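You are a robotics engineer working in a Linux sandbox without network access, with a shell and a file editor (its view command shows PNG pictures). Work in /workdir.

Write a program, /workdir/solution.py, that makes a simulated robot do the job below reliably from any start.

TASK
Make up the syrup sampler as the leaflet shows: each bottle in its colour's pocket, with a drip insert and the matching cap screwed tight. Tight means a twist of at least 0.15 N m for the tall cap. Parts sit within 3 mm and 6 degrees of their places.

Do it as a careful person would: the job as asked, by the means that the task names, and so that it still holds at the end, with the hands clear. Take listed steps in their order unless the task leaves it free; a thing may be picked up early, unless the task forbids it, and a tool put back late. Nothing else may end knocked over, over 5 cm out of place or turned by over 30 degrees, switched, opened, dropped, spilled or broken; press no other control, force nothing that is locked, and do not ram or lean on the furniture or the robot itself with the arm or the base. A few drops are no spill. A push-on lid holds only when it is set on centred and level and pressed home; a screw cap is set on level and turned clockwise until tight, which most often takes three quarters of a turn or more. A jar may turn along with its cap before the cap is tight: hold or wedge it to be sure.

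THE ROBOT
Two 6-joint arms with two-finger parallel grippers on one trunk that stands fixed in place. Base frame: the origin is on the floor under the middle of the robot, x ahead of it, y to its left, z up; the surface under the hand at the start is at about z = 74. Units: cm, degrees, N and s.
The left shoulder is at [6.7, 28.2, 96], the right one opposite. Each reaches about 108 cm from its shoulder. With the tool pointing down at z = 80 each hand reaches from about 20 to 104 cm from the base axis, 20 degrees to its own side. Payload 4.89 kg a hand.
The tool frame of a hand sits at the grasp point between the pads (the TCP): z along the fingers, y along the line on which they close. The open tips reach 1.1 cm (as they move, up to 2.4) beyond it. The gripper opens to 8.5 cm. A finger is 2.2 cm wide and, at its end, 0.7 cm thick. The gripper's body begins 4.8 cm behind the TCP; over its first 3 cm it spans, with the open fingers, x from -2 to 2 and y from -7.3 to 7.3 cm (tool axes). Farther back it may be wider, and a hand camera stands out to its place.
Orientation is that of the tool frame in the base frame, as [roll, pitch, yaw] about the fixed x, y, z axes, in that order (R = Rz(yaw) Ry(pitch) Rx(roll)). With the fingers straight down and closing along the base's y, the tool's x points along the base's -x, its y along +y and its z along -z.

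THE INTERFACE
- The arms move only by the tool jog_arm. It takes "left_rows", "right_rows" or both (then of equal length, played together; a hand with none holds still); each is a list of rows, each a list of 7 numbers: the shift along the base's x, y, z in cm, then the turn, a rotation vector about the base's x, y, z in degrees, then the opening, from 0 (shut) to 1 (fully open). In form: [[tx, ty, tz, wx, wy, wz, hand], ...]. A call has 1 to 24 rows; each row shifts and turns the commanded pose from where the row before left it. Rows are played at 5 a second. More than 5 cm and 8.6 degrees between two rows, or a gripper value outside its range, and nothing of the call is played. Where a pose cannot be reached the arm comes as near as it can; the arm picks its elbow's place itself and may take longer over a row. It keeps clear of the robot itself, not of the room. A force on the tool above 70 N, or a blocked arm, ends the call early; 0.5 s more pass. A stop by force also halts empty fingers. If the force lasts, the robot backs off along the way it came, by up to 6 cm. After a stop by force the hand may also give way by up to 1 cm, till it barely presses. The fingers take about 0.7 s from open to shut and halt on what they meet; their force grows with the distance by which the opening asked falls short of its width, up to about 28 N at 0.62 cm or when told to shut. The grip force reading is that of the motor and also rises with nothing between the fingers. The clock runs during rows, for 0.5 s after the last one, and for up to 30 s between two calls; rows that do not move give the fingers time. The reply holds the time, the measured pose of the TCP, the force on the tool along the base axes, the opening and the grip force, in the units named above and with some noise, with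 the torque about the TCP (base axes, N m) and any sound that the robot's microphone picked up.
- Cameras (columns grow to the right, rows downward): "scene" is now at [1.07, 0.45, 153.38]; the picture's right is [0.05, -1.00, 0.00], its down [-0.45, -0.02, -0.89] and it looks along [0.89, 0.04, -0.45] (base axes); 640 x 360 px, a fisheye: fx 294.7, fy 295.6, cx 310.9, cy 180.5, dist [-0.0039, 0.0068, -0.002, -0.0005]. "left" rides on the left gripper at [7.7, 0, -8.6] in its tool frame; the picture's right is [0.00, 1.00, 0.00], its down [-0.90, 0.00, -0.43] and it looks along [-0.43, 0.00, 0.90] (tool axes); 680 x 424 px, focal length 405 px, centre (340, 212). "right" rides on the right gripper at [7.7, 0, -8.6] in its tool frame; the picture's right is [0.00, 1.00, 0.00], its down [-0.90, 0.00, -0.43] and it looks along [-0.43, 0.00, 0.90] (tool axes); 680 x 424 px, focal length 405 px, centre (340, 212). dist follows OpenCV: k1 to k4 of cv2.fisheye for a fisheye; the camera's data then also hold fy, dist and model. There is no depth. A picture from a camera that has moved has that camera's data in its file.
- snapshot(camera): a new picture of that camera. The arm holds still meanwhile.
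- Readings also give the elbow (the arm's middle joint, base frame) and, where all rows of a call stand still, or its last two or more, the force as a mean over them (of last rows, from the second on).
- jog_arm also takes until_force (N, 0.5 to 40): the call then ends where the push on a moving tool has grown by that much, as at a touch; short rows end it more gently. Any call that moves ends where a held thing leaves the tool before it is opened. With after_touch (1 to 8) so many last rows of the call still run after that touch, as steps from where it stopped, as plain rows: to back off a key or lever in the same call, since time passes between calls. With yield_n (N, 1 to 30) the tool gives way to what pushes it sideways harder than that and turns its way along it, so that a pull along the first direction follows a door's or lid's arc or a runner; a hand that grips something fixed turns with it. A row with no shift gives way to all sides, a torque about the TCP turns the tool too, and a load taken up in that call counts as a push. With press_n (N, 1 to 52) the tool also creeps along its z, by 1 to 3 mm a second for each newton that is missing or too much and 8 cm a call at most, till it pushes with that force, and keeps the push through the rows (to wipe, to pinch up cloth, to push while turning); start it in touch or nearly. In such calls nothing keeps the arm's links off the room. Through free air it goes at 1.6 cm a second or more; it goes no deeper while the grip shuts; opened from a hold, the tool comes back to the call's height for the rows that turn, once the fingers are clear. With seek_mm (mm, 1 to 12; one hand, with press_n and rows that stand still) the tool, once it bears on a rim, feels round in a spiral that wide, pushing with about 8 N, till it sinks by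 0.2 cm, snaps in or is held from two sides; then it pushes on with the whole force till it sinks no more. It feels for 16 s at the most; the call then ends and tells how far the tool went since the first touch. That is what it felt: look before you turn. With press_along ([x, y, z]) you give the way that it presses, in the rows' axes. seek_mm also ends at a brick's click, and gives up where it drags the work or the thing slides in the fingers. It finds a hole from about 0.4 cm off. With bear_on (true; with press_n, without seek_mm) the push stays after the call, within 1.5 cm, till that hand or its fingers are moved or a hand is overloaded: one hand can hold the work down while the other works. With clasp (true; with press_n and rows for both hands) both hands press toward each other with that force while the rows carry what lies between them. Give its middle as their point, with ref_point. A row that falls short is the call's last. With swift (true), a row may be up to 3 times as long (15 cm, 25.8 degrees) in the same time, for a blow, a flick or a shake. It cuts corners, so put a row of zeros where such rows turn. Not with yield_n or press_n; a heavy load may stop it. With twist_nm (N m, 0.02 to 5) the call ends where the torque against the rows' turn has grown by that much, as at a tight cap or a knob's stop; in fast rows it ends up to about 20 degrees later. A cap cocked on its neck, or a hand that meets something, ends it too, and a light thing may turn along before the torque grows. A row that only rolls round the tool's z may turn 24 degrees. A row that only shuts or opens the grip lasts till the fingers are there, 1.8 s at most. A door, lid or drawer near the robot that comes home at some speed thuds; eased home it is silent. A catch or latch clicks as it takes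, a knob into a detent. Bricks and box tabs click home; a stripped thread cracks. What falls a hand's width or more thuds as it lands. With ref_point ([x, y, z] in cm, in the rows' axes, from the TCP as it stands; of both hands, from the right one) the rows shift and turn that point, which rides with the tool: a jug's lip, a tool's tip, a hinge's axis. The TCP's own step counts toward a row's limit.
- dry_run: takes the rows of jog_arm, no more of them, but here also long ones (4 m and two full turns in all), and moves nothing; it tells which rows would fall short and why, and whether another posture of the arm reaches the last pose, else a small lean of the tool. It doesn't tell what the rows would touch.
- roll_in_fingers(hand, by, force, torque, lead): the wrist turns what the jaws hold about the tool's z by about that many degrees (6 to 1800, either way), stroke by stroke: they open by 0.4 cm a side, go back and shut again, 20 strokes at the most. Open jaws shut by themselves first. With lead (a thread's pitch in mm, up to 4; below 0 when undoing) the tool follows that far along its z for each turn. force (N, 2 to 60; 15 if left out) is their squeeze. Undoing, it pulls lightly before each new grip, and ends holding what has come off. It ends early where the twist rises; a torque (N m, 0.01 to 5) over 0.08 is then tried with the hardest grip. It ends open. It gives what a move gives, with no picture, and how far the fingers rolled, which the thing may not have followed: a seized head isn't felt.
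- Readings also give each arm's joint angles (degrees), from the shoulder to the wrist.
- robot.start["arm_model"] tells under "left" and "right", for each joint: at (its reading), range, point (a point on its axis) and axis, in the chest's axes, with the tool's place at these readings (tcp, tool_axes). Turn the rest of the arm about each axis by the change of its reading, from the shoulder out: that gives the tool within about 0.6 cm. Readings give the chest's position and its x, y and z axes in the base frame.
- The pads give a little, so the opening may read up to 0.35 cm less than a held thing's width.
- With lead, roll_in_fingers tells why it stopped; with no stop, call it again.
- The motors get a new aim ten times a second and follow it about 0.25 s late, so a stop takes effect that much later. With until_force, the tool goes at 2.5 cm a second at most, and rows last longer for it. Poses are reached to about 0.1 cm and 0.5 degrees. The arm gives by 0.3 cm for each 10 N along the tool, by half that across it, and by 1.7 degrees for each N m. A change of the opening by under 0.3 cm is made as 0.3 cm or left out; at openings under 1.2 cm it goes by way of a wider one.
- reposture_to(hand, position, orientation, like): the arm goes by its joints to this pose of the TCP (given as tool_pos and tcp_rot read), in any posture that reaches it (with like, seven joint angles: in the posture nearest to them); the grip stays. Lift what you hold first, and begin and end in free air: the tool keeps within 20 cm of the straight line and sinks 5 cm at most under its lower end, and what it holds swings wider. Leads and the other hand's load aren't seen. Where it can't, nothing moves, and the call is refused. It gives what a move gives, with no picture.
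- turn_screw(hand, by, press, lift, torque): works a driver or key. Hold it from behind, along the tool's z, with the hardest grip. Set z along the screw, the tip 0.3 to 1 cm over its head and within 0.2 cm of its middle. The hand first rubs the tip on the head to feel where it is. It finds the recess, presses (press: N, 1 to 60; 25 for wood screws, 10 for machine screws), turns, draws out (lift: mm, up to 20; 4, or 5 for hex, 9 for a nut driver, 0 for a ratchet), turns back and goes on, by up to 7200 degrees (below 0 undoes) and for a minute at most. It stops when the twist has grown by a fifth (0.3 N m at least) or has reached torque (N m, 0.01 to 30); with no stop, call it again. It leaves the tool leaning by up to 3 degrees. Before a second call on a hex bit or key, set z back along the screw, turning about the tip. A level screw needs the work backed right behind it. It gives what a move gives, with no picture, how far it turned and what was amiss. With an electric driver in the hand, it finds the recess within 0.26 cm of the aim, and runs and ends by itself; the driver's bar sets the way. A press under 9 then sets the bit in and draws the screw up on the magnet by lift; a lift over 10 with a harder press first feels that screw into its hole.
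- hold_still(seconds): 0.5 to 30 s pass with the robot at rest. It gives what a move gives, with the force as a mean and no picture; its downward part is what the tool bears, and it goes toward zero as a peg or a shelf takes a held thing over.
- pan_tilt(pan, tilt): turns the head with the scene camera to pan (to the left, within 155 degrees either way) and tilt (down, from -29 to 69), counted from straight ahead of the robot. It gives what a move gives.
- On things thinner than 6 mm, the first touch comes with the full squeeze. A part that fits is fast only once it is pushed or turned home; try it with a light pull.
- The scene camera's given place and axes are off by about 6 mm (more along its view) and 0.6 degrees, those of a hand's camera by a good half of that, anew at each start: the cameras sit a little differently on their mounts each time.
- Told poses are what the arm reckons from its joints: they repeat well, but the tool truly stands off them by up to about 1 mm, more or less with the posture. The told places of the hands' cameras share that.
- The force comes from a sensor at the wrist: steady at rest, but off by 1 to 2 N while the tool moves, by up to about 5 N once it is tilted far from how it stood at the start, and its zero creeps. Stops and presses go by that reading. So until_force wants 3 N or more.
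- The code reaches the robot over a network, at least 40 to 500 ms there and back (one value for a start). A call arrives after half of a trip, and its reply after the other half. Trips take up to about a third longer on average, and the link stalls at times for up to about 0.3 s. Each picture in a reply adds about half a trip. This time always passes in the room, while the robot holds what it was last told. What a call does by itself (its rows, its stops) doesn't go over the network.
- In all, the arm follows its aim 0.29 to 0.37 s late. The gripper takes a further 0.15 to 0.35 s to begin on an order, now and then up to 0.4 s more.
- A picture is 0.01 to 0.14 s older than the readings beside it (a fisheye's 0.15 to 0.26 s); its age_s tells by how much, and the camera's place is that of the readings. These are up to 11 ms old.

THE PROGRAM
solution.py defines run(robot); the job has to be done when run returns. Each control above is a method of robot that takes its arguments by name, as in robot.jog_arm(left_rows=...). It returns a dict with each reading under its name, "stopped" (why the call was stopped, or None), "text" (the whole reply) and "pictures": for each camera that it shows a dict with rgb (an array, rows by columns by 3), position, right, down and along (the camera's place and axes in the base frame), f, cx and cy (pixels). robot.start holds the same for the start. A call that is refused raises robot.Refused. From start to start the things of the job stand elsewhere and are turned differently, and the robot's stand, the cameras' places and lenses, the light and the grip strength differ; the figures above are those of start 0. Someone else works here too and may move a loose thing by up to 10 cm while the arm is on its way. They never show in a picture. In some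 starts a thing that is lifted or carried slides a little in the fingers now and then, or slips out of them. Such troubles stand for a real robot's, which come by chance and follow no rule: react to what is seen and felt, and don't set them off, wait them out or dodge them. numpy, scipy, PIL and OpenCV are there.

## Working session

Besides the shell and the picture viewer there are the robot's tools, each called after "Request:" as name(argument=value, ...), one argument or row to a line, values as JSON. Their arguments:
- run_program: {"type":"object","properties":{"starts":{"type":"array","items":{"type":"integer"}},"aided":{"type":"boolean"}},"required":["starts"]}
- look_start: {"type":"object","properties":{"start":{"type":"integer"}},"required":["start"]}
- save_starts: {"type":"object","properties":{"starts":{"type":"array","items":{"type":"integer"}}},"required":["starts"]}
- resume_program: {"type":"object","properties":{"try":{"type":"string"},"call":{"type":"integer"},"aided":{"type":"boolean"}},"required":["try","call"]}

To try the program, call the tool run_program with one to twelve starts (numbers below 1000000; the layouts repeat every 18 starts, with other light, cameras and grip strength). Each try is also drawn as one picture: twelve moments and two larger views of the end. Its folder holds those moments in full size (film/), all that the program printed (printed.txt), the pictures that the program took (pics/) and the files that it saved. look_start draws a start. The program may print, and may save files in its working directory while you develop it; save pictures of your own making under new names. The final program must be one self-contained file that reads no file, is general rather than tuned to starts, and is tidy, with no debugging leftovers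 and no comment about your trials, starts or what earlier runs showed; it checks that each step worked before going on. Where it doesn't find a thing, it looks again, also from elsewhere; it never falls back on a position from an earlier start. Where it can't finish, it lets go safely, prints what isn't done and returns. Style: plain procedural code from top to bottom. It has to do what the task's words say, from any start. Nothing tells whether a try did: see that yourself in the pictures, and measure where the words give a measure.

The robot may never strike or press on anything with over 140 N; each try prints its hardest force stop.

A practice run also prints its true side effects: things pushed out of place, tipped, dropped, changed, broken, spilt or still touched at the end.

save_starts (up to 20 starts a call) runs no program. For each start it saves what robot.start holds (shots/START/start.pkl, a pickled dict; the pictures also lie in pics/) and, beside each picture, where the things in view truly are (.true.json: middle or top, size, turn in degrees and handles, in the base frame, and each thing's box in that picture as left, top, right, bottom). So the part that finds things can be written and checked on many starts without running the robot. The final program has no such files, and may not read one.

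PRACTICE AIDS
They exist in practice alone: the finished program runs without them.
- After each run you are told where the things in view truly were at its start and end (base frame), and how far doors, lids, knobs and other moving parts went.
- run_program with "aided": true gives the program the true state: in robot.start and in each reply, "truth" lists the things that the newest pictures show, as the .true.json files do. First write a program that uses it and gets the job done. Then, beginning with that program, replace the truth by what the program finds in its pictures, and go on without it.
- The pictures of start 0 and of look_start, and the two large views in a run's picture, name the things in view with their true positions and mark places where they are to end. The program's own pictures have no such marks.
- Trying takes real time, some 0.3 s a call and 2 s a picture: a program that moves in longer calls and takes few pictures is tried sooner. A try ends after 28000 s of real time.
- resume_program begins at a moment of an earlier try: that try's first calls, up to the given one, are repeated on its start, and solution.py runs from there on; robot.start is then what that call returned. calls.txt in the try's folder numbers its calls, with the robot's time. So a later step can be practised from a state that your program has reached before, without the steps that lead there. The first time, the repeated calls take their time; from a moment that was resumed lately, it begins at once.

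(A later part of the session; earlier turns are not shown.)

```bash
cd /workdir; cat src/10_vision* src/20_find*
```

```text
# ---------------------------------------------------------------- pictures

def make_view(hand, picture, tool_p, tool_R, opening):
    """A picture with the tool's pose, and per kind and colour how much each pixel looks like it."""
    rgb = picture['rgb'].astype(np.float32)
    if hand not in S['white']:
        lit = rgb[rgb[..., 1] > 50]
        S['white'][hand] = np.median(lit / lit[:, 1:2], 0)
    rgb /= S['white'][hand]
    view = dict(hand=hand, rgb=rgb, p=tool_p, R=tool_R, f=picture['f'], centre=np.array([picture['cx'], picture['cy']]) - 0.5)
    fingers = np.zeros(rgb.shape[:2], np.uint8)
    for solid in finger_solids(opening):
        solid[:, 2] = np.maximum(solid[:, 2], -7)
        outline = cv2.convexHull(project(view, tool_p + solid @ tool_R.T).astype(np.int32))
        cv2.fillConvexPoly(fingers, outline, 1)
    view['free'] = 1 - cv2.dilate(fingers, np.ones((2 * S['blur'][hand] + 1,) * 2)).astype(np.float32)
    hue, saturation, value = cv2.split(cv2.cvtColor(cv2.GaussianBlur(rgb, (0, 0), 0.8), cv2.COLOR_RGB2HSV))
    light = np.median(value[view['free'] > 0])

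    def tinted(centre, width, least):
        return ramp(np.abs(wrap(hue - centre)), 2 * width, width) * ramp(saturation, least - 0.15, least)

    around = cv2.medianBlur(cv2.resize(np.clip(value, 0, 255).astype(np.uint8), None, fx=0.25, fy=0.25), 31)
    brighter = value / (cv2.resize(around, value.shape[::-1]) + 5.0)
    blue, brown = tinted(211, 8, 0.35), tinted(12, 8, 0.35) * ramp(value / light, 1.0, 0.7)
    on_board = cv2.morphologyEx(blue, cv2.MORPH_CLOSE, np.ones((61, 61)))
    view['maps'] = {
        'board': blue,
        'ring': np.zeros_like(value),
        'leaflet': np.log(value + 20) * 3,
        'cup': np.log(value + 20) * 6,
        'caddy': tinted(33, 6, 0.35),
        'bottle': np.maximum(brown, ramp(brighter, 0.75, 0.55) * (1 - blue) * np.maximum(on_board, ramp(brighter, 0.9, 0.2) ** 2)),
        'insert': ramp(saturation, 0.3, 0.18) * np.maximum(ramp(brighter, 1.03, 1.25), on_board * ramp(brighter, 0.5, 0.7)),
        'vanilla': tinted(47, 6, 0.45), 'cherry': tinted(351, 8, 0.45), 'mint': tinted(148, 20, 0.3),
        'lavender': tinted(262, 15, 0.32), 'ginger': tinted(25, 4, 0.55) * ramp(value / light, 0.5, 0.7),
    }
    return view


def camera(view):
    """Place and axes of the camera that took a view."""
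    at, axes = S['mount'][view['hand']]
    return view['p'] + view['R'] @ at, view['R'] @ axes


def project(view, points):
    eye, axes = camera(view)
    local = (points - eye) @ axes
    return local[..., :2] / np.maximum(local[..., 2:], 0.5) * view['f'] + view['centre']


def sample(image, pixels):
    """Values of an image at any array of pixel places; zero outside it."""
    flat = pixels.reshape(-1, 2).astype(np.float32)
    rows = np.resize(flat, (len(flat) // 1000 + 1, 1000, 2))
    values = cv2.remap(image, rows, None, cv2.INTER_LINEAR).reshape(-1, *image.shape[2:])
    return values[:len(flat)].reshape(*pixels.shape[:-1], *image.shape[2:])


def in_sight(view, points, others=()):
    """Which points show in a view, hidden neither by the fingers nor by other things."""
    eye = camera(view)[0]
    seen = sample(view['free'], project(view, points)) > 0.99
    for other in others:
        offset = middle(other) - eye
        near = seen & (np.linalg.norm(np.cross(unit(points - eye), offset), axis=1) < other['shape']['radius'])
        if near.any():
            seen[near] = ray_entry(other, eye, points[near]) > 0.995
    return seen


def uncovered(view, thing):
    """A mask of the pixels that a thing leaves free."""
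    mask = np.zeros(view['free'].shape, np.uint8)
    cv2.fillConvexPoly(mask, cv2.convexHull(project(view, placed(thing, thing['shape']['corners'])).astype(np.int32)), 1)
    return 1 - cv2.dilate(mask, np.ones((7, 7)))


def likeness(view, thing):
    return view['maps'][thing['colour'] if thing['kind'] == 'cap' else thing['kind']]


def outline(thing, view, others=()):
    """The thing's visible edge samples: places, pixels, outward image normals, signs and lengths."""
    shape, eye = thing['shape'], camera(view)[0]
    rays = shape['at'] - (eye - thing['p']) @ thing['R']
    facing = (shape['n1'] * rays).sum(1)
    keep = np.flatnonzero(np.where(shape['mark'], facing < -0.15 * np.linalg.norm(rays, axis=1),
                                   facing * (shape['n2'] * rays).sum(1) < 0))
    lifted = placed(thing, shape['at'][keep] + 0.02 * np.where(shape['mark'][keep, None], shape['n1'][keep], shape['out'][keep]))
    entry = ray_entry(thing, eye, lifted)
    seen = (entry > 0.999) & in_sight(view, lifted, [o for o in others if o is not thing])
    keep, entry = keep[seen], entry[seen]
    at = placed(thing, shape['at'][keep])
    pixels = project(view, at)
    run = project(view, at + shape['run'][keep] @ thing['R'].T) - pixels
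    normals = unit(run[:, ::-1] * [1, -1])
    outward = project(view, at + 0.02 * shape['out'][keep] @ thing['R'].T) - pixels
    normals *= np.sign((normals * outward).sum(1))[:, None]
    signs = shape['sign'][keep] * (shape['mark'][keep] | np.isinf(entry))
    return at, pixels, normals, signs, np.linalg.norm(run, axis=1)


def match_edges(thing, view, reach, others=()):
    """Seek each edge sample's edge in the picture; gives places, normals, misses (px), lengths and clearness."""
    at, pixels, normals, signs, lengths = outline(thing, view, others)
    span = max(2.5, reach * view['f'] / np.linalg.norm(middle(thing) - camera(view)[0]))
    steps = np.arange(-int(span) - 3, int(span) + 4.0)
    line = pixels[:, None] + steps[:, None] * normals[:, None]
    along = normals[:, None, ::-1] * [1, -1]
    colours = sum(sample(view['rgb'], line + k * along) for k in (-1, 0, 1)) / 3
    like = sample(likeness(view, thing), line)
    slope = np.linalg.norm(colours[:, 3:-1] - colours[:, 1:-3], axis=2) / (colours[:, 2:-2].mean(2) + 60)
    expected = np.where(signs[:, None] == 0, 0.5, np.clip(signs[:, None] * (like[:, :-4] - like[:, 4:]), 0, 1))
    worth = np.sqrt(slope) * (0.3 + expected) * np.exp(-(steps[2:-2] / span) ** 2 / 2)
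    peak = (slope[:, 1:-1] >= slope[:, :-2]) & (slope[:, 1:-1] >= slope[:, 2:])
    rows, best = np.arange(len(at)), 1 + np.argmax(worth[:, 1:-1] * peak, 1)
    before, here, after = (slope[rows, best + k] for k in (-1, 0, 1))
    miss = steps[2:-2][best] + np.clip((after - before) / (4 * here - 2 * before - 2 * after + 1e-6), -0.5, 0.5)
    clear = ramp(here, 0.03, 0.15) * np.minimum(0.5 + expected[rows, best], 1) * peak.any(1)
    return at, normals, miss, lengths, clear * (sample(view['free'], line[rows, best + 2]) > 0.99)


def fit(things, views, slack, others=(), reaches=(0.5, 0.3, 0.3, 0.15, 0.15, 0.08), axes=np.eye(3), calibrate=False):
    """Move things till their edges meet those in the views.

    slack is how far they may plausibly shift along, and turn about, the given axes. With calibrate
    the camera's seat on its hand is fitted as well.
    """
    scale = np.r_[1, 1, 1, np.radians([1, 1, 1])]
    spread = np.concatenate([scale * slack] * len(things) + [scale * [0.5, 0.5, 0.5, 0.7, 0.7, 0.7]] * calibrate)
    moved = np.zeros(len(spread))
    for reach in reaches:
        slopes, misses, weights, spans = [], [], [], []
        for i, thing in enumerate(things):
            for view in views:
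                at, normals, miss, lengths, clear = match_edges(thing, view, reach, others)
                eye, looks = camera(view)
                local = (at - eye) @ looks
                push = np.c_[normals, -(normals * local[:, :2]).sum(1) / local[:, 2]] @ looks.T * view['f'] / local[:, 2:]
                slope = np.zeros((len(at), len(spread)))
                slope[:, 6 * i:6 * i + 6] = np.c_[push @ axes, np.cross(at - middle(thing), push) @ axes]
                if calibrate:
                    slope[:, -6:] = -np.c_[push @ view['R'], np.cross(at - eye, push) @ view['R']]
                slopes.append(slope)
                misses.append(miss)
                weights.append(clear * np.minimum(lengths / 12, 1))
                spans.append(np.maximum(0.6, 0.25 * reach * view['f'] / local[:, 2]))
        slope, miss, weight, span = map(np.concatenate, (slopes, misses, weights, spans))
        step = np.zeros(len(spread))
        for soft in (3, 1.5, 1):
            trust = weight / span ** 2 / (1 + ((miss - slope @ step) / (soft * span)) ** 2) ** 2
            step = np.linalg.solve(slope.T @ (slope * trust[:, None]) + np.diag(spread ** -2.0),
                                   slope.T @ (trust * miss) - moved / spread ** 2)
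        moved += step
        for i, thing in enumerate(things):
            centre = middle(thing) + axes @ step[6 * i:6 * i + 3]
            thing['R'] = Rotation.from_rotvec(axes @ step[6 * i + 3:6 * i + 6]).as_matrix() @ thing['R']
            thing['p'] = centre - thing['R'] @ thing['shape']['middle']
        if calibrate:
            at, looks = S['mount'][views[0]['hand']]
            S['mount'][views[0]['hand']] = at + step[-6:-3], Rotation.from_rotvec(step[-3:]).as_matrix() @ looks


def support(thing, views, others=()):
    """The share of a thing's visible outline that lies on clear edges of the pictures."""
    met = total = 0.0
    for view in views:
        _, _, miss, lengths, clear = match_edges(thing, view, 0.05, others)
        met += (lengths * clear * ramp(np.abs(miss), 2.2, 0.8)).sum()
        total += lengths.sum()
    return met / (total + 15)


# ---------------------------------------------------------------- finding things

def plan_view(views, name, centre, span, pitch, height, others=()):
    """A square of places at one height, how much they look like name, and in how many views they show."""
    steps = np.arange(-span, span + pitch / 2, pitch)
    points = grid(centre[0] + steps, centre[1] + steps, [height])
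    total = count = 0
    for view in views:
        seen = in_sight(view, points, others)
        total, count = total + seen * sample(view['maps'][name], project(view, points)), count + seen
    size = len(steps), len(steps)
    return points.reshape(*size, 3), (total / np.maximum(count, 1)).reshape(size), count.reshape(size)


def find_flat(kind, views, centre, span):
    """The board or the caddy: the oblong of its size that best covers its colour, then fitted."""
    half = SHAPES[kind]['corners'].max(0)
    points, heat, count = plan_view(views, kind, centre, span + half[0], 0.5, TABLE + half[2])
    signed = ((heat - 0.3) * (count > 0)).astype(np.float32)
    allowed = np.abs(points[..., :2] - centre[:2]).max(-1) <= span
    steps = np.arange(-20, 20.1, 0.5)
    trials = []
    for yaw in range(0, 180, 3):
        inside = (np.abs(grid(steps, steps, [0]) @ turn(UP, yaw)) <= half).all(1).reshape(len(steps), -1)
        cover = cv2.filter2D(signed, -1, (inside / inside.sum()).astype(np.float32), borderType=cv2.BORDER_CONSTANT) * allowed
        trials.append((cover.max(), yaw, points.reshape(-1, 3)[cover.argmax()]))
    cover, yaw, spot = max(trials, key=lambda trial: trial[0])
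    if cover < 0.15:
        return None
    things = [rested(kind, spot + shift * turn(UP, yaw)[:, 0], TABLE, yaw + flip) for flip in (0, 180) for shift in (-2, 0, 2)]
    for thing in things:
        fit([thing], views, [3, 3, 1e-3, 1e-3, 1e-3, 8], reaches=(1.5, 1.5, 1, 0.6, 0.3, 0.15))
    return max(things, key=lambda thing: support(thing, views))


def find_rings(board, views, others):
    """The row of insert holders along one side of a board, if it has one."""
    rows = [[make_thing('ring', placed(board, [x, y, 0.8]), board['R']) for x in (-11, -5.5, 0, 5.5, 11)] for y in (-5.5, 5.5)]
    return [ring for row in rows if np.median([support(ring, views, others) for ring in row]) > 0.3 for ring in row]


def contrast(thing, views, shifts, depth, others=()):
    """For each shift of a thing: how much more it looks like itself just inside its outline than outside."""
    total, length = np.zeros(len(shifts)), 10.0
    for view in views:
        at, _, normals, signs, lengths = outline(thing, view, others)
        weights = signs * lengths
        pixels = project(view, at + shifts[:, None])
        across = normals * depth * view['f'] / np.linalg.norm(middle(thing) - camera(view)[0])
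        like = likeness(view, thing)
        step = np.clip(sample(like, pixels - across) - sample(like, pixels + across), -1, 1)
        total += (step * sample(view['free'], pixels)) @ weights
        length += np.abs(weights).sum()
    return total / length


def find_leaflet(views, centre):
    """The standing leaflet behind the work place, by the bright outline of its front."""
    best = rested('leaflet', centre, TABLE, 0)
    for span, pitch, yaws in ((20, 1.25, range(-24, 25, 4)), (2, 0.5, range(-3, 4))):
        steps = np.arange(-span, span + 0.1, pitch)
        shifts, trials = grid(steps, steps, [0]), []
        for yaw in yaws:
            thing = make_thing('leaflet', best['p'], turn(UP, yaw) @ best['R'])
            scores = contrast(thing, views, shifts, 0.8 * pitch)
            trials.append((scores.max(), dict(thing, p=thing['p'] + shifts[scores.argmax()])))
        best = max(trials, key=lambda trial: trial[0])[1]
    fit([best], views, [1, 1, 1e-3, 1e-3, 1e-3, 2])
    return best if support(best, views) > 0.3 else None


def find_cups(views, centre):
    """The clear cup that may stand behind the bottles, by its bright rim."""
    steps = np.arange(-12, 12.1, 0.25)
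    cup, shifts = rested('cup', centre, TABLE, 0), grid(steps, steps, [0])
    cup['p'] = cup['p'] + shifts[contrast(cup, views, shifts, 0.16).argmax()]
    fit([cup], views, [0.3, 0.3, 1e-3, 1e-3, 1e-3, 1e-3], reaches=(0.2, 0.1))
    return [cup] if merit(cup, views, []) > 0.3 else []


def floors(spot, others):
    """The heights on which a part at this spot may rest."""
    heights = {TABLE}
    for other in others:
        if other['kind'] in ('board', 'caddy'):
            half = other['shape']['corners'].max(0)
            outside = (np.abs((spot - other['p']) @ other['R'])[:2] - half[:2]).max()
            if outside < 1.5:
                heights.add(TABLE + half[2])
            if outside < -2:
                heights.discard(TABLE)
    return heights


def settle(thing, others):
    """Set a part that is all but upright, or all but on a floor, exactly so."""
    centre, axis = middle(thing), thing['R'][:, 2]
    if abs(axis[2]) > 0.995:
        thing['R'] = axes_along(np.sign(axis[2]) * UP, thing['R'][:, 1])
        thing['p'] = centre - thing['R'] @ thing['shape']['middle']
    lowest = placed(thing, thing['shape']['corners'])[:, 2].min()
    drop = min((lowest - floor for floor in floors(centre, others)), key=abs)
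    thing['p'] = thing['p'] - drop * (abs(drop) < 0.3) * UP


def right_way_round(cap, views, others):
    """Above zero if a cap's groove and its dark opening show at the ends where its pose has them."""
    evidence, heights = 0.0, np.arange(0.1, 3.01, 0.025)
    for view in views:
        eye = camera(view)[0]
        side = lathe((1.42, 0))
        facing = unit(side @ cap['R'].T) @ unit(eye - middle(cap))
        side = side[(facing > max(0.2, 0.6 * facing.max())) & in_sight(view, placed(cap, side + 1.55 * UP), others)]
        if len(side):
            profile = sample(view['rgb'], project(view, placed(cap, side + heights[:, None, None] * UP))).sum(2).mean(1)
            dip = (np.minimum(profile[:-8], profile[8:]) - profile[4:-4]) / (profile.mean() + 1)
            evidence += dip[-18:].max() - dip[:18].max()
        for height, sign in ((0, 1), (3.1, -1)):
            inner, rim = (placed(cap, lathe((radius, height))) for radius in (0.6, 1.27))
            facing = -sign * unit(eye - rim.mean(0)) @ cap['R'][:, 2]
            if facing > 0.1 and in_sight(view, inner, others).mean() > 0.7:
                inner, rim = (np.median(sample(view['rgb'], project(view, points)).sum(1)) for points in (inner, rim))
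                evidence += sign * facing * np.clip(0.82 - inner / (rim + 1), -0.2, 0.3)
    return evidence


def merit(thing, views, others):
    """How well a pose explains the views: about 0.8 for a clear part, near 0 for none."""
    return (support(thing, views, others) + contrast(thing, views, np.zeros((1, 3)), 0.15, others)[0]) / 2


def best_pose(kind, colour, spot, views, others):
    """The resting pose near a spot that explains the views best."""
    span, pitch = {'bottle': (4, 0.5), 'cap': (1.2, 0.3), 'insert': (0.9, 0.18)}[kind]
    steps = np.arange(-span, span + 0.01, pitch)
    shifts = grid(steps, steps, [0])
    hiding = [other for other in others if other['kind'] != 'board']
    trials = []
    for tilt, roll, period in RESTS[kind]:
        for floor in floors(spot, others):
            for yaw in range(0, period, 15):
                thing = rested(kind, spot, floor, yaw, tilt, roll, colour)
                scores = contrast(thing, views, shifts, pitch, hiding)
                trials.append((scores.max(), dict(thing, p=thing['p'] + shifts[scores.argmax()])))
    trials.sort(key=lambda trial: -trial[0])
    if trials[0][0] < 0.15:
        return None
    chosen = []
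    for score, thing in trials:
        if score > 0.7 * trials[0][0] and len(chosen) < 6 and all(
                angle_between(thing['R'][:, 2], other['R'][:, 2]) > 35 or abs(middle(thing)[2] - middle(other)[2]) > 0.3 for other in chosen):
            chosen.append(thing)
    for thing in chosen:
        fit([thing], views, [1, 1, 0.1, 2, 2, 20], hiding)
        thing['merit'] = merit(thing, views, hiding)
    best = max(chosen, key=lambda thing: thing['merit'])
    leaning = dict(best)
    fit([leaning], views, [1, 1, 0.5, 20, 20, 20], hiding, reaches=(0.8, 0.8, 0.8, 0.5, 0.5, 0.3, 0.15, 0.08))
    leaning['merit'] = merit(leaning, views, hiding)
    if leaning['merit'] > best['merit'] + 0.1:
        best = leaning
    if kind == 'cap' and right_way_round(best, views, hiding) < 0:
        best.update(p=placed(best, [0, 0, 3.1]), R=best['R'] * [1, -1, -1])
        fit([best], views, [1, 1, 0.1, 2, 2, 20], hiding, reaches=(0.15, 0.08))
    return best


def hue_of(points, views, others):
    """The most colourful hue that the views show at some points, or None."""
    colours = np.vstack([sample(view['rgb'], project(view, points[in_sight(view, points, others)])) for view in views])
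    if len(colours) < 4:
        return None
    hsv = cv2.cvtColor(colours[None], cv2.COLOR_RGB2HSV)[0]
    hues = hsv[hsv[:, 1] * hsv[:, 2] >= np.median(hsv[:, 1] * hsv[:, 2]), 0]
    return hues[np.abs(wrap(hues[:, None] - hues)).sum(1).argmin()]


def label_colour(bottle, views, others):
    band = grid([1.85], np.linspace(-1.1, 1.1, 9), [5.5, 5.7, 5.9])
    hue = hue_of(placed(bottle, np.vstack([band @ turn(UP, a).T for a in range(0, 360, 90)])), views, [*others, bottle])
    return None if hue is None else min(HUES, key=lambda colour: abs(wrap(hue - HUES[colour])))


def likely_spots(kind, colour, views, centre, span, hiding):
    """The places around a centre that look most like a kind of part."""
    name, height, blur = {'bottle': ('bottle', 2.8, 1.2), 'cap': (colour, 1.8, 0.7), 'insert': ('insert', 1.5, 0.45)}[kind]
    points, heat, count = plan_view(views, name, centre, span, 0.3, TABLE + height, hiding)
    heat = ndimage.gaussian_filter(heat * (count >= min(2, len(views))), blur / 0.3)
    peaks = (heat == ndimage.maximum_filter(heat, 7)) & (heat > 0.3)
    return points[peaks][np.argsort(-heat[peaks])][:12]


def find_parts(views, centre, span, others):
    """Bottles, caps and inserts around a centre that the other things don't account for."""
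    found, barren = [], []
    for kind, colour in [('bottle', None)] * 2 + [('cap', colour) for colour in HUES] + [('insert', None)]:
        hiding = [other for other in others + found if other['kind'] != 'board']
        for spot in likely_spots(kind, colour, views, centre, span, hiding):
            if any(distance(other, spot) < 0.2 for other in others + found) or (kind, *spot) in barren:
                continue
            thing = best_pose(kind, colour, spot, views, others + found)
            if thing and thing['merit'] > LEAST_MERIT[kind] and all(distance(other, middle(thing)) > 0.3 for other in hiding + found):
                thing['colour'] = label_colour(thing, views, hiding) if kind == 'bottle' else colour
                found.append(thing)
            elif kind == 'bottle':
                barren.append((kind, *spot))
    return found
```

```bash
cd /workdir; cat src/30_move* src/40_look*
```

```text
# ---------------------------------------------------------------- arms

def arm_base(hand):
    return np.array([6, 42.0 * SIDE[hand], 96])


def arm_pose(hand, p, z):
    """For a TCP and tool direction: the wrist's last link, the arm's side direction, and how far it stretches."""
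    wrist = p - 24.2 * z - arm_base(hand)
    heading = np.arctan2(wrist[1], wrist[0]) + np.arcsin(13.4 * SIDE[hand] / max(np.hypot(*wrist[:2]), 14))
    across = np.array([-np.sin(heading), np.cos(heading), 0])
    link = unit(np.cross(z, across))
    return link, across, np.linalg.norm(np.cross(wrist - 10 * link, across))


def stretch(hand, p, z=-UP):
    return arm_pose(hand, p, z)[2]


def roll_of(hand, p, R):
    """The turn of the last joint, clockwise as seen along the tool."""
    link = arm_pose(hand, p, R[:, 2])[0]
    return np.degrees(np.arctan2(np.cross(R[:, 0], link) @ R[:, 2], -link @ R[:, 0]))


def tool_axes(hand, p, z, roll):
    x = turn(z, roll) @ -arm_pose(hand, p, z)[0]
    return np.array([x, np.cross(z, x), z]).T


def reachable(hand, p, R):
    return 30 < stretch(hand, p, R[:, 2]) < 80.6 and abs(roll_of(hand, p, R)) < 171


@lru_cache(maxsize=None)
def hand_points(opening):
    """Points all over the hand in the tool's axes, each with the room it needs around it."""
    points = []
    for solid, pitch, room in zip(finger_solids(opening), (0.4, 0.4, 0.7, 0.7, 1.2, 1.2), (0, 0, 0, 0, 0.2, 0.2)):
        edges = {tuple(sorted(face[[k - 1, k]])) for face in ConvexHull(solid).simplices for k in range(3)}
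        points += [[*at, room] for edge in edges for at, _ in edge_samples(*solid[list(edge)], pitch)]
        points += [[*corner, room] for corner in solid]
    points += [[*at, 0.3] for at in grid([-2, 0, 2], np.arange(-3, 3.1), [-4.9])]
    points += [[0, 0, z, 4.4] for z in (-10.5, -13, -16, -19)]
    points += [[8.3, -0.7, -10, 2.2], [8.3, 0.7, -10, 2.2], [5.5, 0, -11, 2.2]]
    return np.array(points)


def scene(*without):
    """Everything that is known to be on the table."""
    things = S['fixed'] + [S['caddy']] + list(S['seated'].values()) + S['loose']
    return [thing for thing in things if thing and all(thing is not other for other in without)]


def standing(*without):
    """The known things that can hide others."""
    return [thing for thing in scene(*without) if thing['kind'] != 'board']


def gap(points, room, others, floor):
    """The least free space, up to 3 cm, between points and a floor or other things."""
    least = min(3.0, (points[:, 2] - room).min() - floor)
    for other in others:
        extra = {'leaflet': 0.7, 'cup': 0.3}.get(other['kind'], 0)
        near = np.linalg.norm(points - middle(other), axis=1) - room < other['shape']['radius'] + least + extra
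        if near.any():
            least = min(least, (distance(other, points[near]) - room[near]).min() - extra)
    return least


def clearance(hand, p, R, opening, others, held=None, floor=TABLE):
    """Free space around the hand and wrist at a pose, and around what the hand holds."""
    link, across, _ = arm_pose(hand, p, R[:, 2])
    wrist = p - 24.2 * R[:, 2]
    joints = [wrist, wrist - 5 * link] + [wrist - 10 * link + SIDE[hand] * along * across for along in (0, 6, 13)]
    spots = hand_points(round(opening, 1))
    points, room = np.vstack([p + spots[:, :3] @ R.T, joints]), np.r_[spots[:, 3], np.full(5, 8.0)]
    if held:
        load = p + placed(held, held['shape']['at'][::3]) @ R.T
        points, room = np.vstack([points, load]), np.r_[room, np.zeros(len(load))]
    return gap(points, room, others + S['keep_out'], floor)


def reading(hand, name):
    return np.array(S['reply'][f'{hand}_{name}'], float)


def measured(hand):
    return reading(hand, 'tool_pos'), Rotation.from_euler('xyz', reading(hand, 'tcp_rot'), degrees=True).as_matrix()


def path(hand, start, goal, step):
    """Poses from one to another, a row apart, with the last joint turning evenly inside its range."""
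    (p0, R0), (p1, R1) = start, goal
    roll0, roll1 = roll_of(hand, p0, R0), roll_of(hand, p1, R1)
    shift, lean = np.linalg.norm(p1 - p0), angle_between(R0[:, 2], R1[:, 2])
    limit = 23 if shift < 1e-3 and lean < 1e-2 else 8.3
    count = max(1, int(np.ceil(shift / step)), int(angle_between(R0[:, 0], R1[:, 0]) / limit))
    while True:
        poses = []
        for t in np.arange(1, count + 1) / count:
            p = p0 + t * (p1 - p0)
            poses.append((p, tool_axes(hand, p, unit(R0[:, 2] + t * (R1[:, 2] - R0[:, 2])), roll0 + t * (roll1 - roll0))))
        frames = Rotation.from_matrix([R0] + [R for _, R in poses])
        largest = np.degrees((frames[1:] * frames[:-1].inv()).magnitude().max())
        if largest < limit:
            return poses
        count = max(count + 1, int(count * largest / limit))


def follow(hand, poses, **stops):
    """Play poses as rows. Returns why the robot stopped early, or None."""
    for first in range(0, len(poses), 24):
        rows, (p, R) = [], S['aim'][hand]
        for goal_p, goal_R in poses[first:first + 24]:
            spin = Rotation.from_matrix(goal_R @ R.T).as_rotvec(degrees=True)
            rows.append([*(goal_p - p).tolist(), *spin.tolist(), S['grip'][hand]])
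            p, R = goal_p, goal_R
        S['reply'] = S['robot'].jog_arm(**{hand + '_rows': rows}, **stops)
        true_p, true_R = measured(hand)
        off = Rotation.from_matrix(true_R @ R.T).as_rotvec(degrees=True)
        astray = np.linalg.norm(true_p - p) > 1.0 or np.linalg.norm(off) > 4
        S['aim'][hand] = (true_p, true_R) if S['reply']['stopped'] or astray else (p, R)
        stopped = S['reply']['stopped'] or astray and 'the arm fell short of its pose'
        if stopped and S['held'][hand]:
            S['reply'] = S['robot'].hold_still(seconds=0.5)
        if S['held'][hand] and reading(hand, 'opening') < S['held'][hand]['width'] / 2:
            S['held'][hand] = None
            raise Setback('the part slipped out of the fingers')
        if stopped:
            return stopped
    return None


def glide(hand, poses):
    """Play poses that lie in free air."""
    stopped = follow(hand, poses)
    if stopped:
        raise Setback(stopped)


def rise(hand, by, step=1.0, **stops):
    """Go straight up or down."""
    p, R = S['aim'][hand]
    return follow(hand, path(hand, (p, R), (p + by * UP, R), step), **stops)


def set_fingers(hand, opening):
    S['grip'][hand] = float(min(opening / 8.45, 1))
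    follow(hand, [S['aim'][hand]] * 2)


def lifted(hand, pose, height):
    """A pose raised to a height, and drawn in toward the shoulder as far as the arm needs that."""
    p, R = np.r_[pose[0][:2], height], pose[1]
    while stretch(hand, p, R[:, 2]) > 80.6 and np.hypot(*(p - arm_base(hand))[:2]) > 40:
        p = p - unit((p - arm_base(hand)) * [1, 1, 0])
    return p, tool_axes(hand, p, R[:, 2], roll_of(hand, *pose))


def travel(hand, p, R, opening=None):
    """Go up, across and down to a pose, no higher than needed. Empty fingers may change their opening on the way."""
    start, held, others = S['aim'][hand], S['held'][hand], scene()
    widths = {float(reading(hand, 'opening')), opening or float(reading(hand, 'opening'))}
    lowest = max(start[0][2], p[2], TABLE + 15 if not held and np.linalg.norm(p - start[0]) > 12 else 0)

    def room(pose):
        if stretch(hand, pose[0], pose[1][:, 2]) > 81:
            return -1
        return min(clearance(hand, *pose, width, others, held) for width in widths)

    for height in np.arange(lowest, TABLE + 46, 1.5):
        up, over = lifted(hand, start, height), lifted(hand, (p, R), height)
        slanted = [pose for low, high in ((start, up), ((p, R), over)) if np.linalg.norm((high[0] - low[0])[:2]) > 0.1
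                   for pose in path(hand, low, high, 1.5)]
        if all(room(pose) > 0.9 for pose in [up] + path(hand, up, over, 1.5)) and all(room(pose) > 0 for pose in slanted):
            break
    else:
        raise Setback('there is no free way for the hand')
    legs = [path(hand, a, b, step) + [b] if np.abs(a[0] - b[0]).max() + np.abs(a[1] - b[1]).max() > 1e-3 else []
            for a, b, step in ((start, up, 2), (up, over, 3 if held else 4.5), (over, (p, R), 2))]
    if opening:
        glide(hand, legs.pop(0))
        S['grip'][hand] = float(min(opening / 8.45, 1))
    glide(hand, sum(legs, []) or [(p, R)])
    if opening and abs(reading(hand, 'opening') - opening) > 0.3:
        set_fingers(hand, opening)


def park(hand):
    """Take a hand out of the other's way, high up beside the work place."""
    p = np.array([42, 52.0 * SIDE[hand], TABLE + 40])
    if np.linalg.norm(S['aim'][hand][0] - p) > 3:
        travel(hand, p, tool_axes(hand, p, -UP, 0))


def take_turn(hand):
    """Leave the work place to one hand."""
    for other in SIDE:
        if other != hand:
            park(other)
    S['turn'] = hand


# ---------------------------------------------------------------- looking

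def snap(hand):
    picture = S['robot'].snapshot(camera=hand)['pictures'][hand]
    return make_view(hand, picture, *measured(hand), float(reading(hand, 'opening')))


def look_from(hand, x, y, lean):
    """A wide view from high up, with the tool leaning forward."""
    p, z = np.array([x, y, TABLE + 40]), turn(ACROSS, -lean) @ -UP
    travel(hand, p, axes_along(z, ACROSS), 8.5)
    return snap(hand)


def look_around(hand, centre, height, rolls=(-110, 0, 110)):
    """Views of a place from several sides, with the open hand about so high above it."""
    if roll_of(hand, *S['aim'][hand]) > np.mean(rolls):
        rolls = rolls[::-1]
    level = np.cross(unit((centre - arm_base(hand)) * [1, 1, 0]), UP)
    for extra, lean in sorted(grid([0, 3, 6, 10, 15], range(0, 50, 6), [0])[:, :2].tolist(), key=lambda e: 2 * e[0] + e[1]):
        z = turn(level, lean) @ -UP
        p = centre - z * (height + extra)
        poses = [(p + max(0, 0.3 * height - 5) * R[:, 0], R) for R in (tool_axes(hand, p, z, roll) for roll in rolls)]
        if all(reachable(hand, *pose) and clearance(hand, *pose, 8.5, scene()) > 1.2 for pose in poses):
            break
    else:
        raise Setback('there is no room to look at the place')
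    views = []
    for pose in poses:
        travel(hand, *pose, 8.5)
        views.append(snap(hand))
    return views


def shift_caddy(caddy):
    """Take a new pose for the caddy, and carry what sits in it along."""
    old = S['caddy']
    for thing in S['seated'].values():
        spin = caddy['R'] @ old['R'].T
        thing.update(p=caddy['p'] + spin @ (thing['p'] - old['p']), R=spin @ thing['R'])
    S['caddy'] = caddy


def track_caddy(views, others=()):
    """Refit the caddy where it is believed to be. False if it isn't there."""
    caddy = dict(S['caddy'])
    hiding = standing(S['caddy']) + list(others)
    fit([caddy], views, [0.5, 0.5, 1e-3, 1e-3, 1e-3, 2], hiding)
    if support(caddy, views, hiding) < 0.6:
        return False
    shift_caddy(caddy)
    return True


def seek_caddy(hand):
    """Find the caddy anew from high up, from more places if need be."""
    for x, y, lean in ((50, 8, 12), (48, 8 + 15 * SIDE[hand], 5), (60, 8, 15), (48, 8 - 12 * SIDE[hand], 5)):
        view = look_from(hand, x, y, lean)
        caddy = find_flat('caddy', [view], np.array([72, 8, TABLE]), 30)
        if caddy and support(caddy, [view]) > (0.4 if S['seated'] else 0.55):
            if S['seated'] and caddy['R'][:, 0] @ S['caddy']['R'][:, 0] < 0:
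                caddy['R'] = caddy['R'] * [-1, -1, 1]
            shift_caddy(caddy)
            return view
    raise Setback('the caddy is not to be seen')


def calibrate(hand):
    """Find the caddy, and from views all round it how the camera really sits on this hand."""
    for _ in range(4):
        views = [seek_caddy(hand)]
        if not S['leaflet']:
            views.append(look_from(hand, 54, 8, 28))
            S['leaflet'] = find_leaflet(views, np.array([105, 5, TABLE]))
            S['fixed'] += [S['leaflet']] if S['leaflet'] else []
        overhead = look_around(hand, placed(S['caddy'], 3.4 * UP), 16)
        near = look_around(hand, placed(S['caddy'], 3.4 * UP), 8, (-90, 90))
        caddy, mount = dict(S['caddy']), S['mount'][hand]
        fit([caddy], views + overhead, [2, 2, 1e-3, 1e-3, 1e-3, 5], reaches=(1.2, 1.2, 1.2, 0.8, 0.5, 0.3, 0.3, 0.15), calibrate=True)
        fit([caddy], views + overhead + near, [2, 2, 1e-3, 1e-3, 1e-3, 5], reaches=(0.3, 0.15, 0.15, 0.08, 0.08), calibrate=True)
        if min(support(caddy, [view]) for view in overhead + near) > 0.65:
            S['blur'][hand] = 3
            shift_caddy(caddy)
            if S['leaflet']:
                fit([S['leaflet']], views + overhead, [1, 1, 1e-3, 1e-3, 1e-3, 2], [caddy], reaches=(1, 0.5, 0.3))
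            return overhead
        S['mount'][hand] = mount
    raise Setback('the views of the caddy do not agree')


def read_pockets(views):
    """The colour of each pocket, from the patch beside it."""
    patch = grid(np.linspace(-1.4, 1.4, 8), [-2.7, -2.5], [3.42])
    hues = [hue_of(placed(S['caddy'], patch + [x, 0, 0]), views, []) for x in POCKETS[:, 0]]
    cost = [[90 if hue is None else abs(wrap(hue - HUES[colour])) for colour in HUES] for hue in hues]
    return [list(HUES)[i] for i in linear_sum_assignment(cost)[1]]


def refresh_parts(views, centre, span):
    """Bring the loose parts around a centre up to date with new views. Gives those that the views show."""
    steady, hiding = scene(*S['loose']), standing(*S['loose'])
    found, unseen = find_parts(views, centre, span, steady), []
    for old in S['loose']:
        others = hiding + [thing for thing in S['loose'] + found if distance(thing, middle(old)) > 0.3]
        shown = sum(in_sight(view, placed(old, old['shape']['corners'][::4]), others).mean() for view in views)
        if shown < 0.5 * len(views) or np.abs(middle(old) - centre)[:2].max() > span:
            unseen.append(old)
        else:
            again = dict(old)
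            fit([again], views, [0.3, 0.3, 0.1, 3, 3, 5], others)
            again['merit'] = merit(again, views, others) - 0.05
            if again['merit'] > LEAST_MERIT[old['kind']]:
                found.append(again)
    S['loose'] = []
    for thing in found:
        settle(thing, steady)
    for thing in sorted(found, key=lambda thing: -thing['merit']) + unseen:
        alike = [other for other in S['loose'] if other['kind'] == thing['kind']]
        if all(distance(other, middle(thing)) > 0.3 for other in S['loose']) and len(alike) < 6 and not (
                thing['kind'] == 'cap' and any(other['colour'] == thing['colour'] for other in alike)):
            S['loose'].append(thing)
    return [thing for thing in S['loose'] if any(thing is seen for seen in found)]


def survey_board(hand):
    """Find this hand's board, what stands on it, and the parts around it."""
    for x, y in ((48, 32), (52, 42), (44, 20)):
        view = look_from(hand, x, y * SIDE[hand], 3)
        board = find_flat('board', [view], np.array([72, 32 * SIDE[hand], TABLE]), 24)
        if board:
            break
    else:
        raise Setback('a board is not to be seen')
    views = [view] + look_around(hand, board['p'], 31)
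    board = find_flat('board', views, board['p'], 12) or board
    S['boards'][hand] = [board] + find_rings(board, views[1:], [])
    S['fixed'] += S['boards'][hand] + (find_cups(views, board['p'] + [30, 0, 0]) if hand == 'left' else [])
    refresh_parts(views, board['p'], 30)


def check_caddy(hand):
    """Make sure from above where the caddy is."""
    for attempt in range(3):
        if attempt or not S['caddy']:
            seek_caddy(hand)
        views = look_around(hand, placed(S['caddy'], 3.4 * UP), 20, (-90, 90))
        if track_caddy(views):
            return views
    raise Setback('the caddy is not where it seemed to be')


def in_world(held, p, R):
    """A held part where it is with the tool at this pose."""
    return dict(held, p=p + R @ held['p'], R=R @ held['R'])


def slid(part, view, shift, tilt):
    """A held part after a shift along the tool's axes and a tilt between the pads."""
    spin, pivot = turn(view['R'][:, 1], tilt), view['p'] + 1.8 * view['R'][:, 2]
    return dict(part, p=pivot + spin @ (part['p'] - pivot) + view['R'] @ shift, R=spin @ part['R'])


def scan_insert(gripped, view):
    """Of all the ways an insert may have slid in the fingers, the one whose edges show best."""
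    shifts, trials = grid(np.arange(-0.9, 0.91, 0.03), [0], np.arange(-0.36, 0.9, 0.12)), []
    unmasked = dict(view, free=np.ones_like(view['free']))
    for tilt in range(-50, 51, 2):
        at, _, normals, signs, lengths = outline(slid(gripped, view, np.zeros(3), tilt), unmasked)
        pixels = project(view, at + (shifts @ view['R'].T)[:, None])
        inner, outer = (sample(view['rgb'], pixels + k * normals) for k in (-1, 1))
        slope = np.linalg.norm(outer - inner, axis=2) / ((inner + outer).mean(2) / 2 + 60)
        slope *= (signs >= 0) | ((outer - inner).sum(2) > 0)
        scores = ((np.sqrt(ramp(slope, 0.02, 0.25)) - 0.35) * sample(view['free'], pixels)) @ (lengths * (1 + 2 * (signs < 0)))
        scores -= 3 * np.hypot(1, np.linalg.norm(shifts / [0.2, 1, 0.05], axis=1)) + abs(tilt) / 8
        trials.append((scores.max(), shifts[scores.argmax()], tilt))
    return slid(gripped, view, *max(trials, key=lambda trial: trial[0])[1:])


def check_held(hand, view):
    """Measure how the part sits in the fingers. False if the view doesn't make that out."""
    held, trials = S['held'][hand], []
    if held['kind'] == 'insert':
        view = dict(view, maps=dict(insert=view['maps']['ring']))
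        gripped = dict(held, shape=SHAPES['insert close up'], **held['gripped'])
        part = scan_insert(in_world(gripped, view['p'], view['R']), view)
        fit([part], [view], [0.05, 0.05, 0.01, 0.5, 2, 0.5], axes=view['R'], reaches=(0.05, 0.05))
        trials.append((support(part, [view]), part))
    else:
        for dx, dz, tilt in sorted(grid([0, -0.5, 0.5], [0, 0.5, 1.1, -0.5], [0, -12, 12, -28, 28]).tolist(),
                                   key=lambda start: np.abs(start) @ [1, 1, 0.04]):
            part = slid(in_world(held, view['p'], view['R']), view, [dx, 0, dz], tilt)
            fit([part], [view], [0.3, 0.05, 0.15, 0.5, 4, 0.5], axes=view['R'], reaches=(0.3, 0.3, 0.15, 0.15, 0.08))
            trials.append((support(part, [view]), part))
            if trials[-1][0] > 0.6:
                break
    score, part = max(trials, key=lambda trial: trial[0] + 0.03 * (trial is trials[0]))
    if score < 0.38:
        return False
    if held['kind'] == 'cap' and right_way_round(part, [view], []) < -0.08:
        part.update(p=placed(part, 3.1 * UP), R=part['R'] * [1, -1, -1])
    if held['kind'] == 'bottle':
        held['colour'] = label_colour(part, [view], []) or held['colour']
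    held.update(p=(part['p'] - view['p']) @ view['R'], R=view['R'].T @ part['R'])
    return True
```

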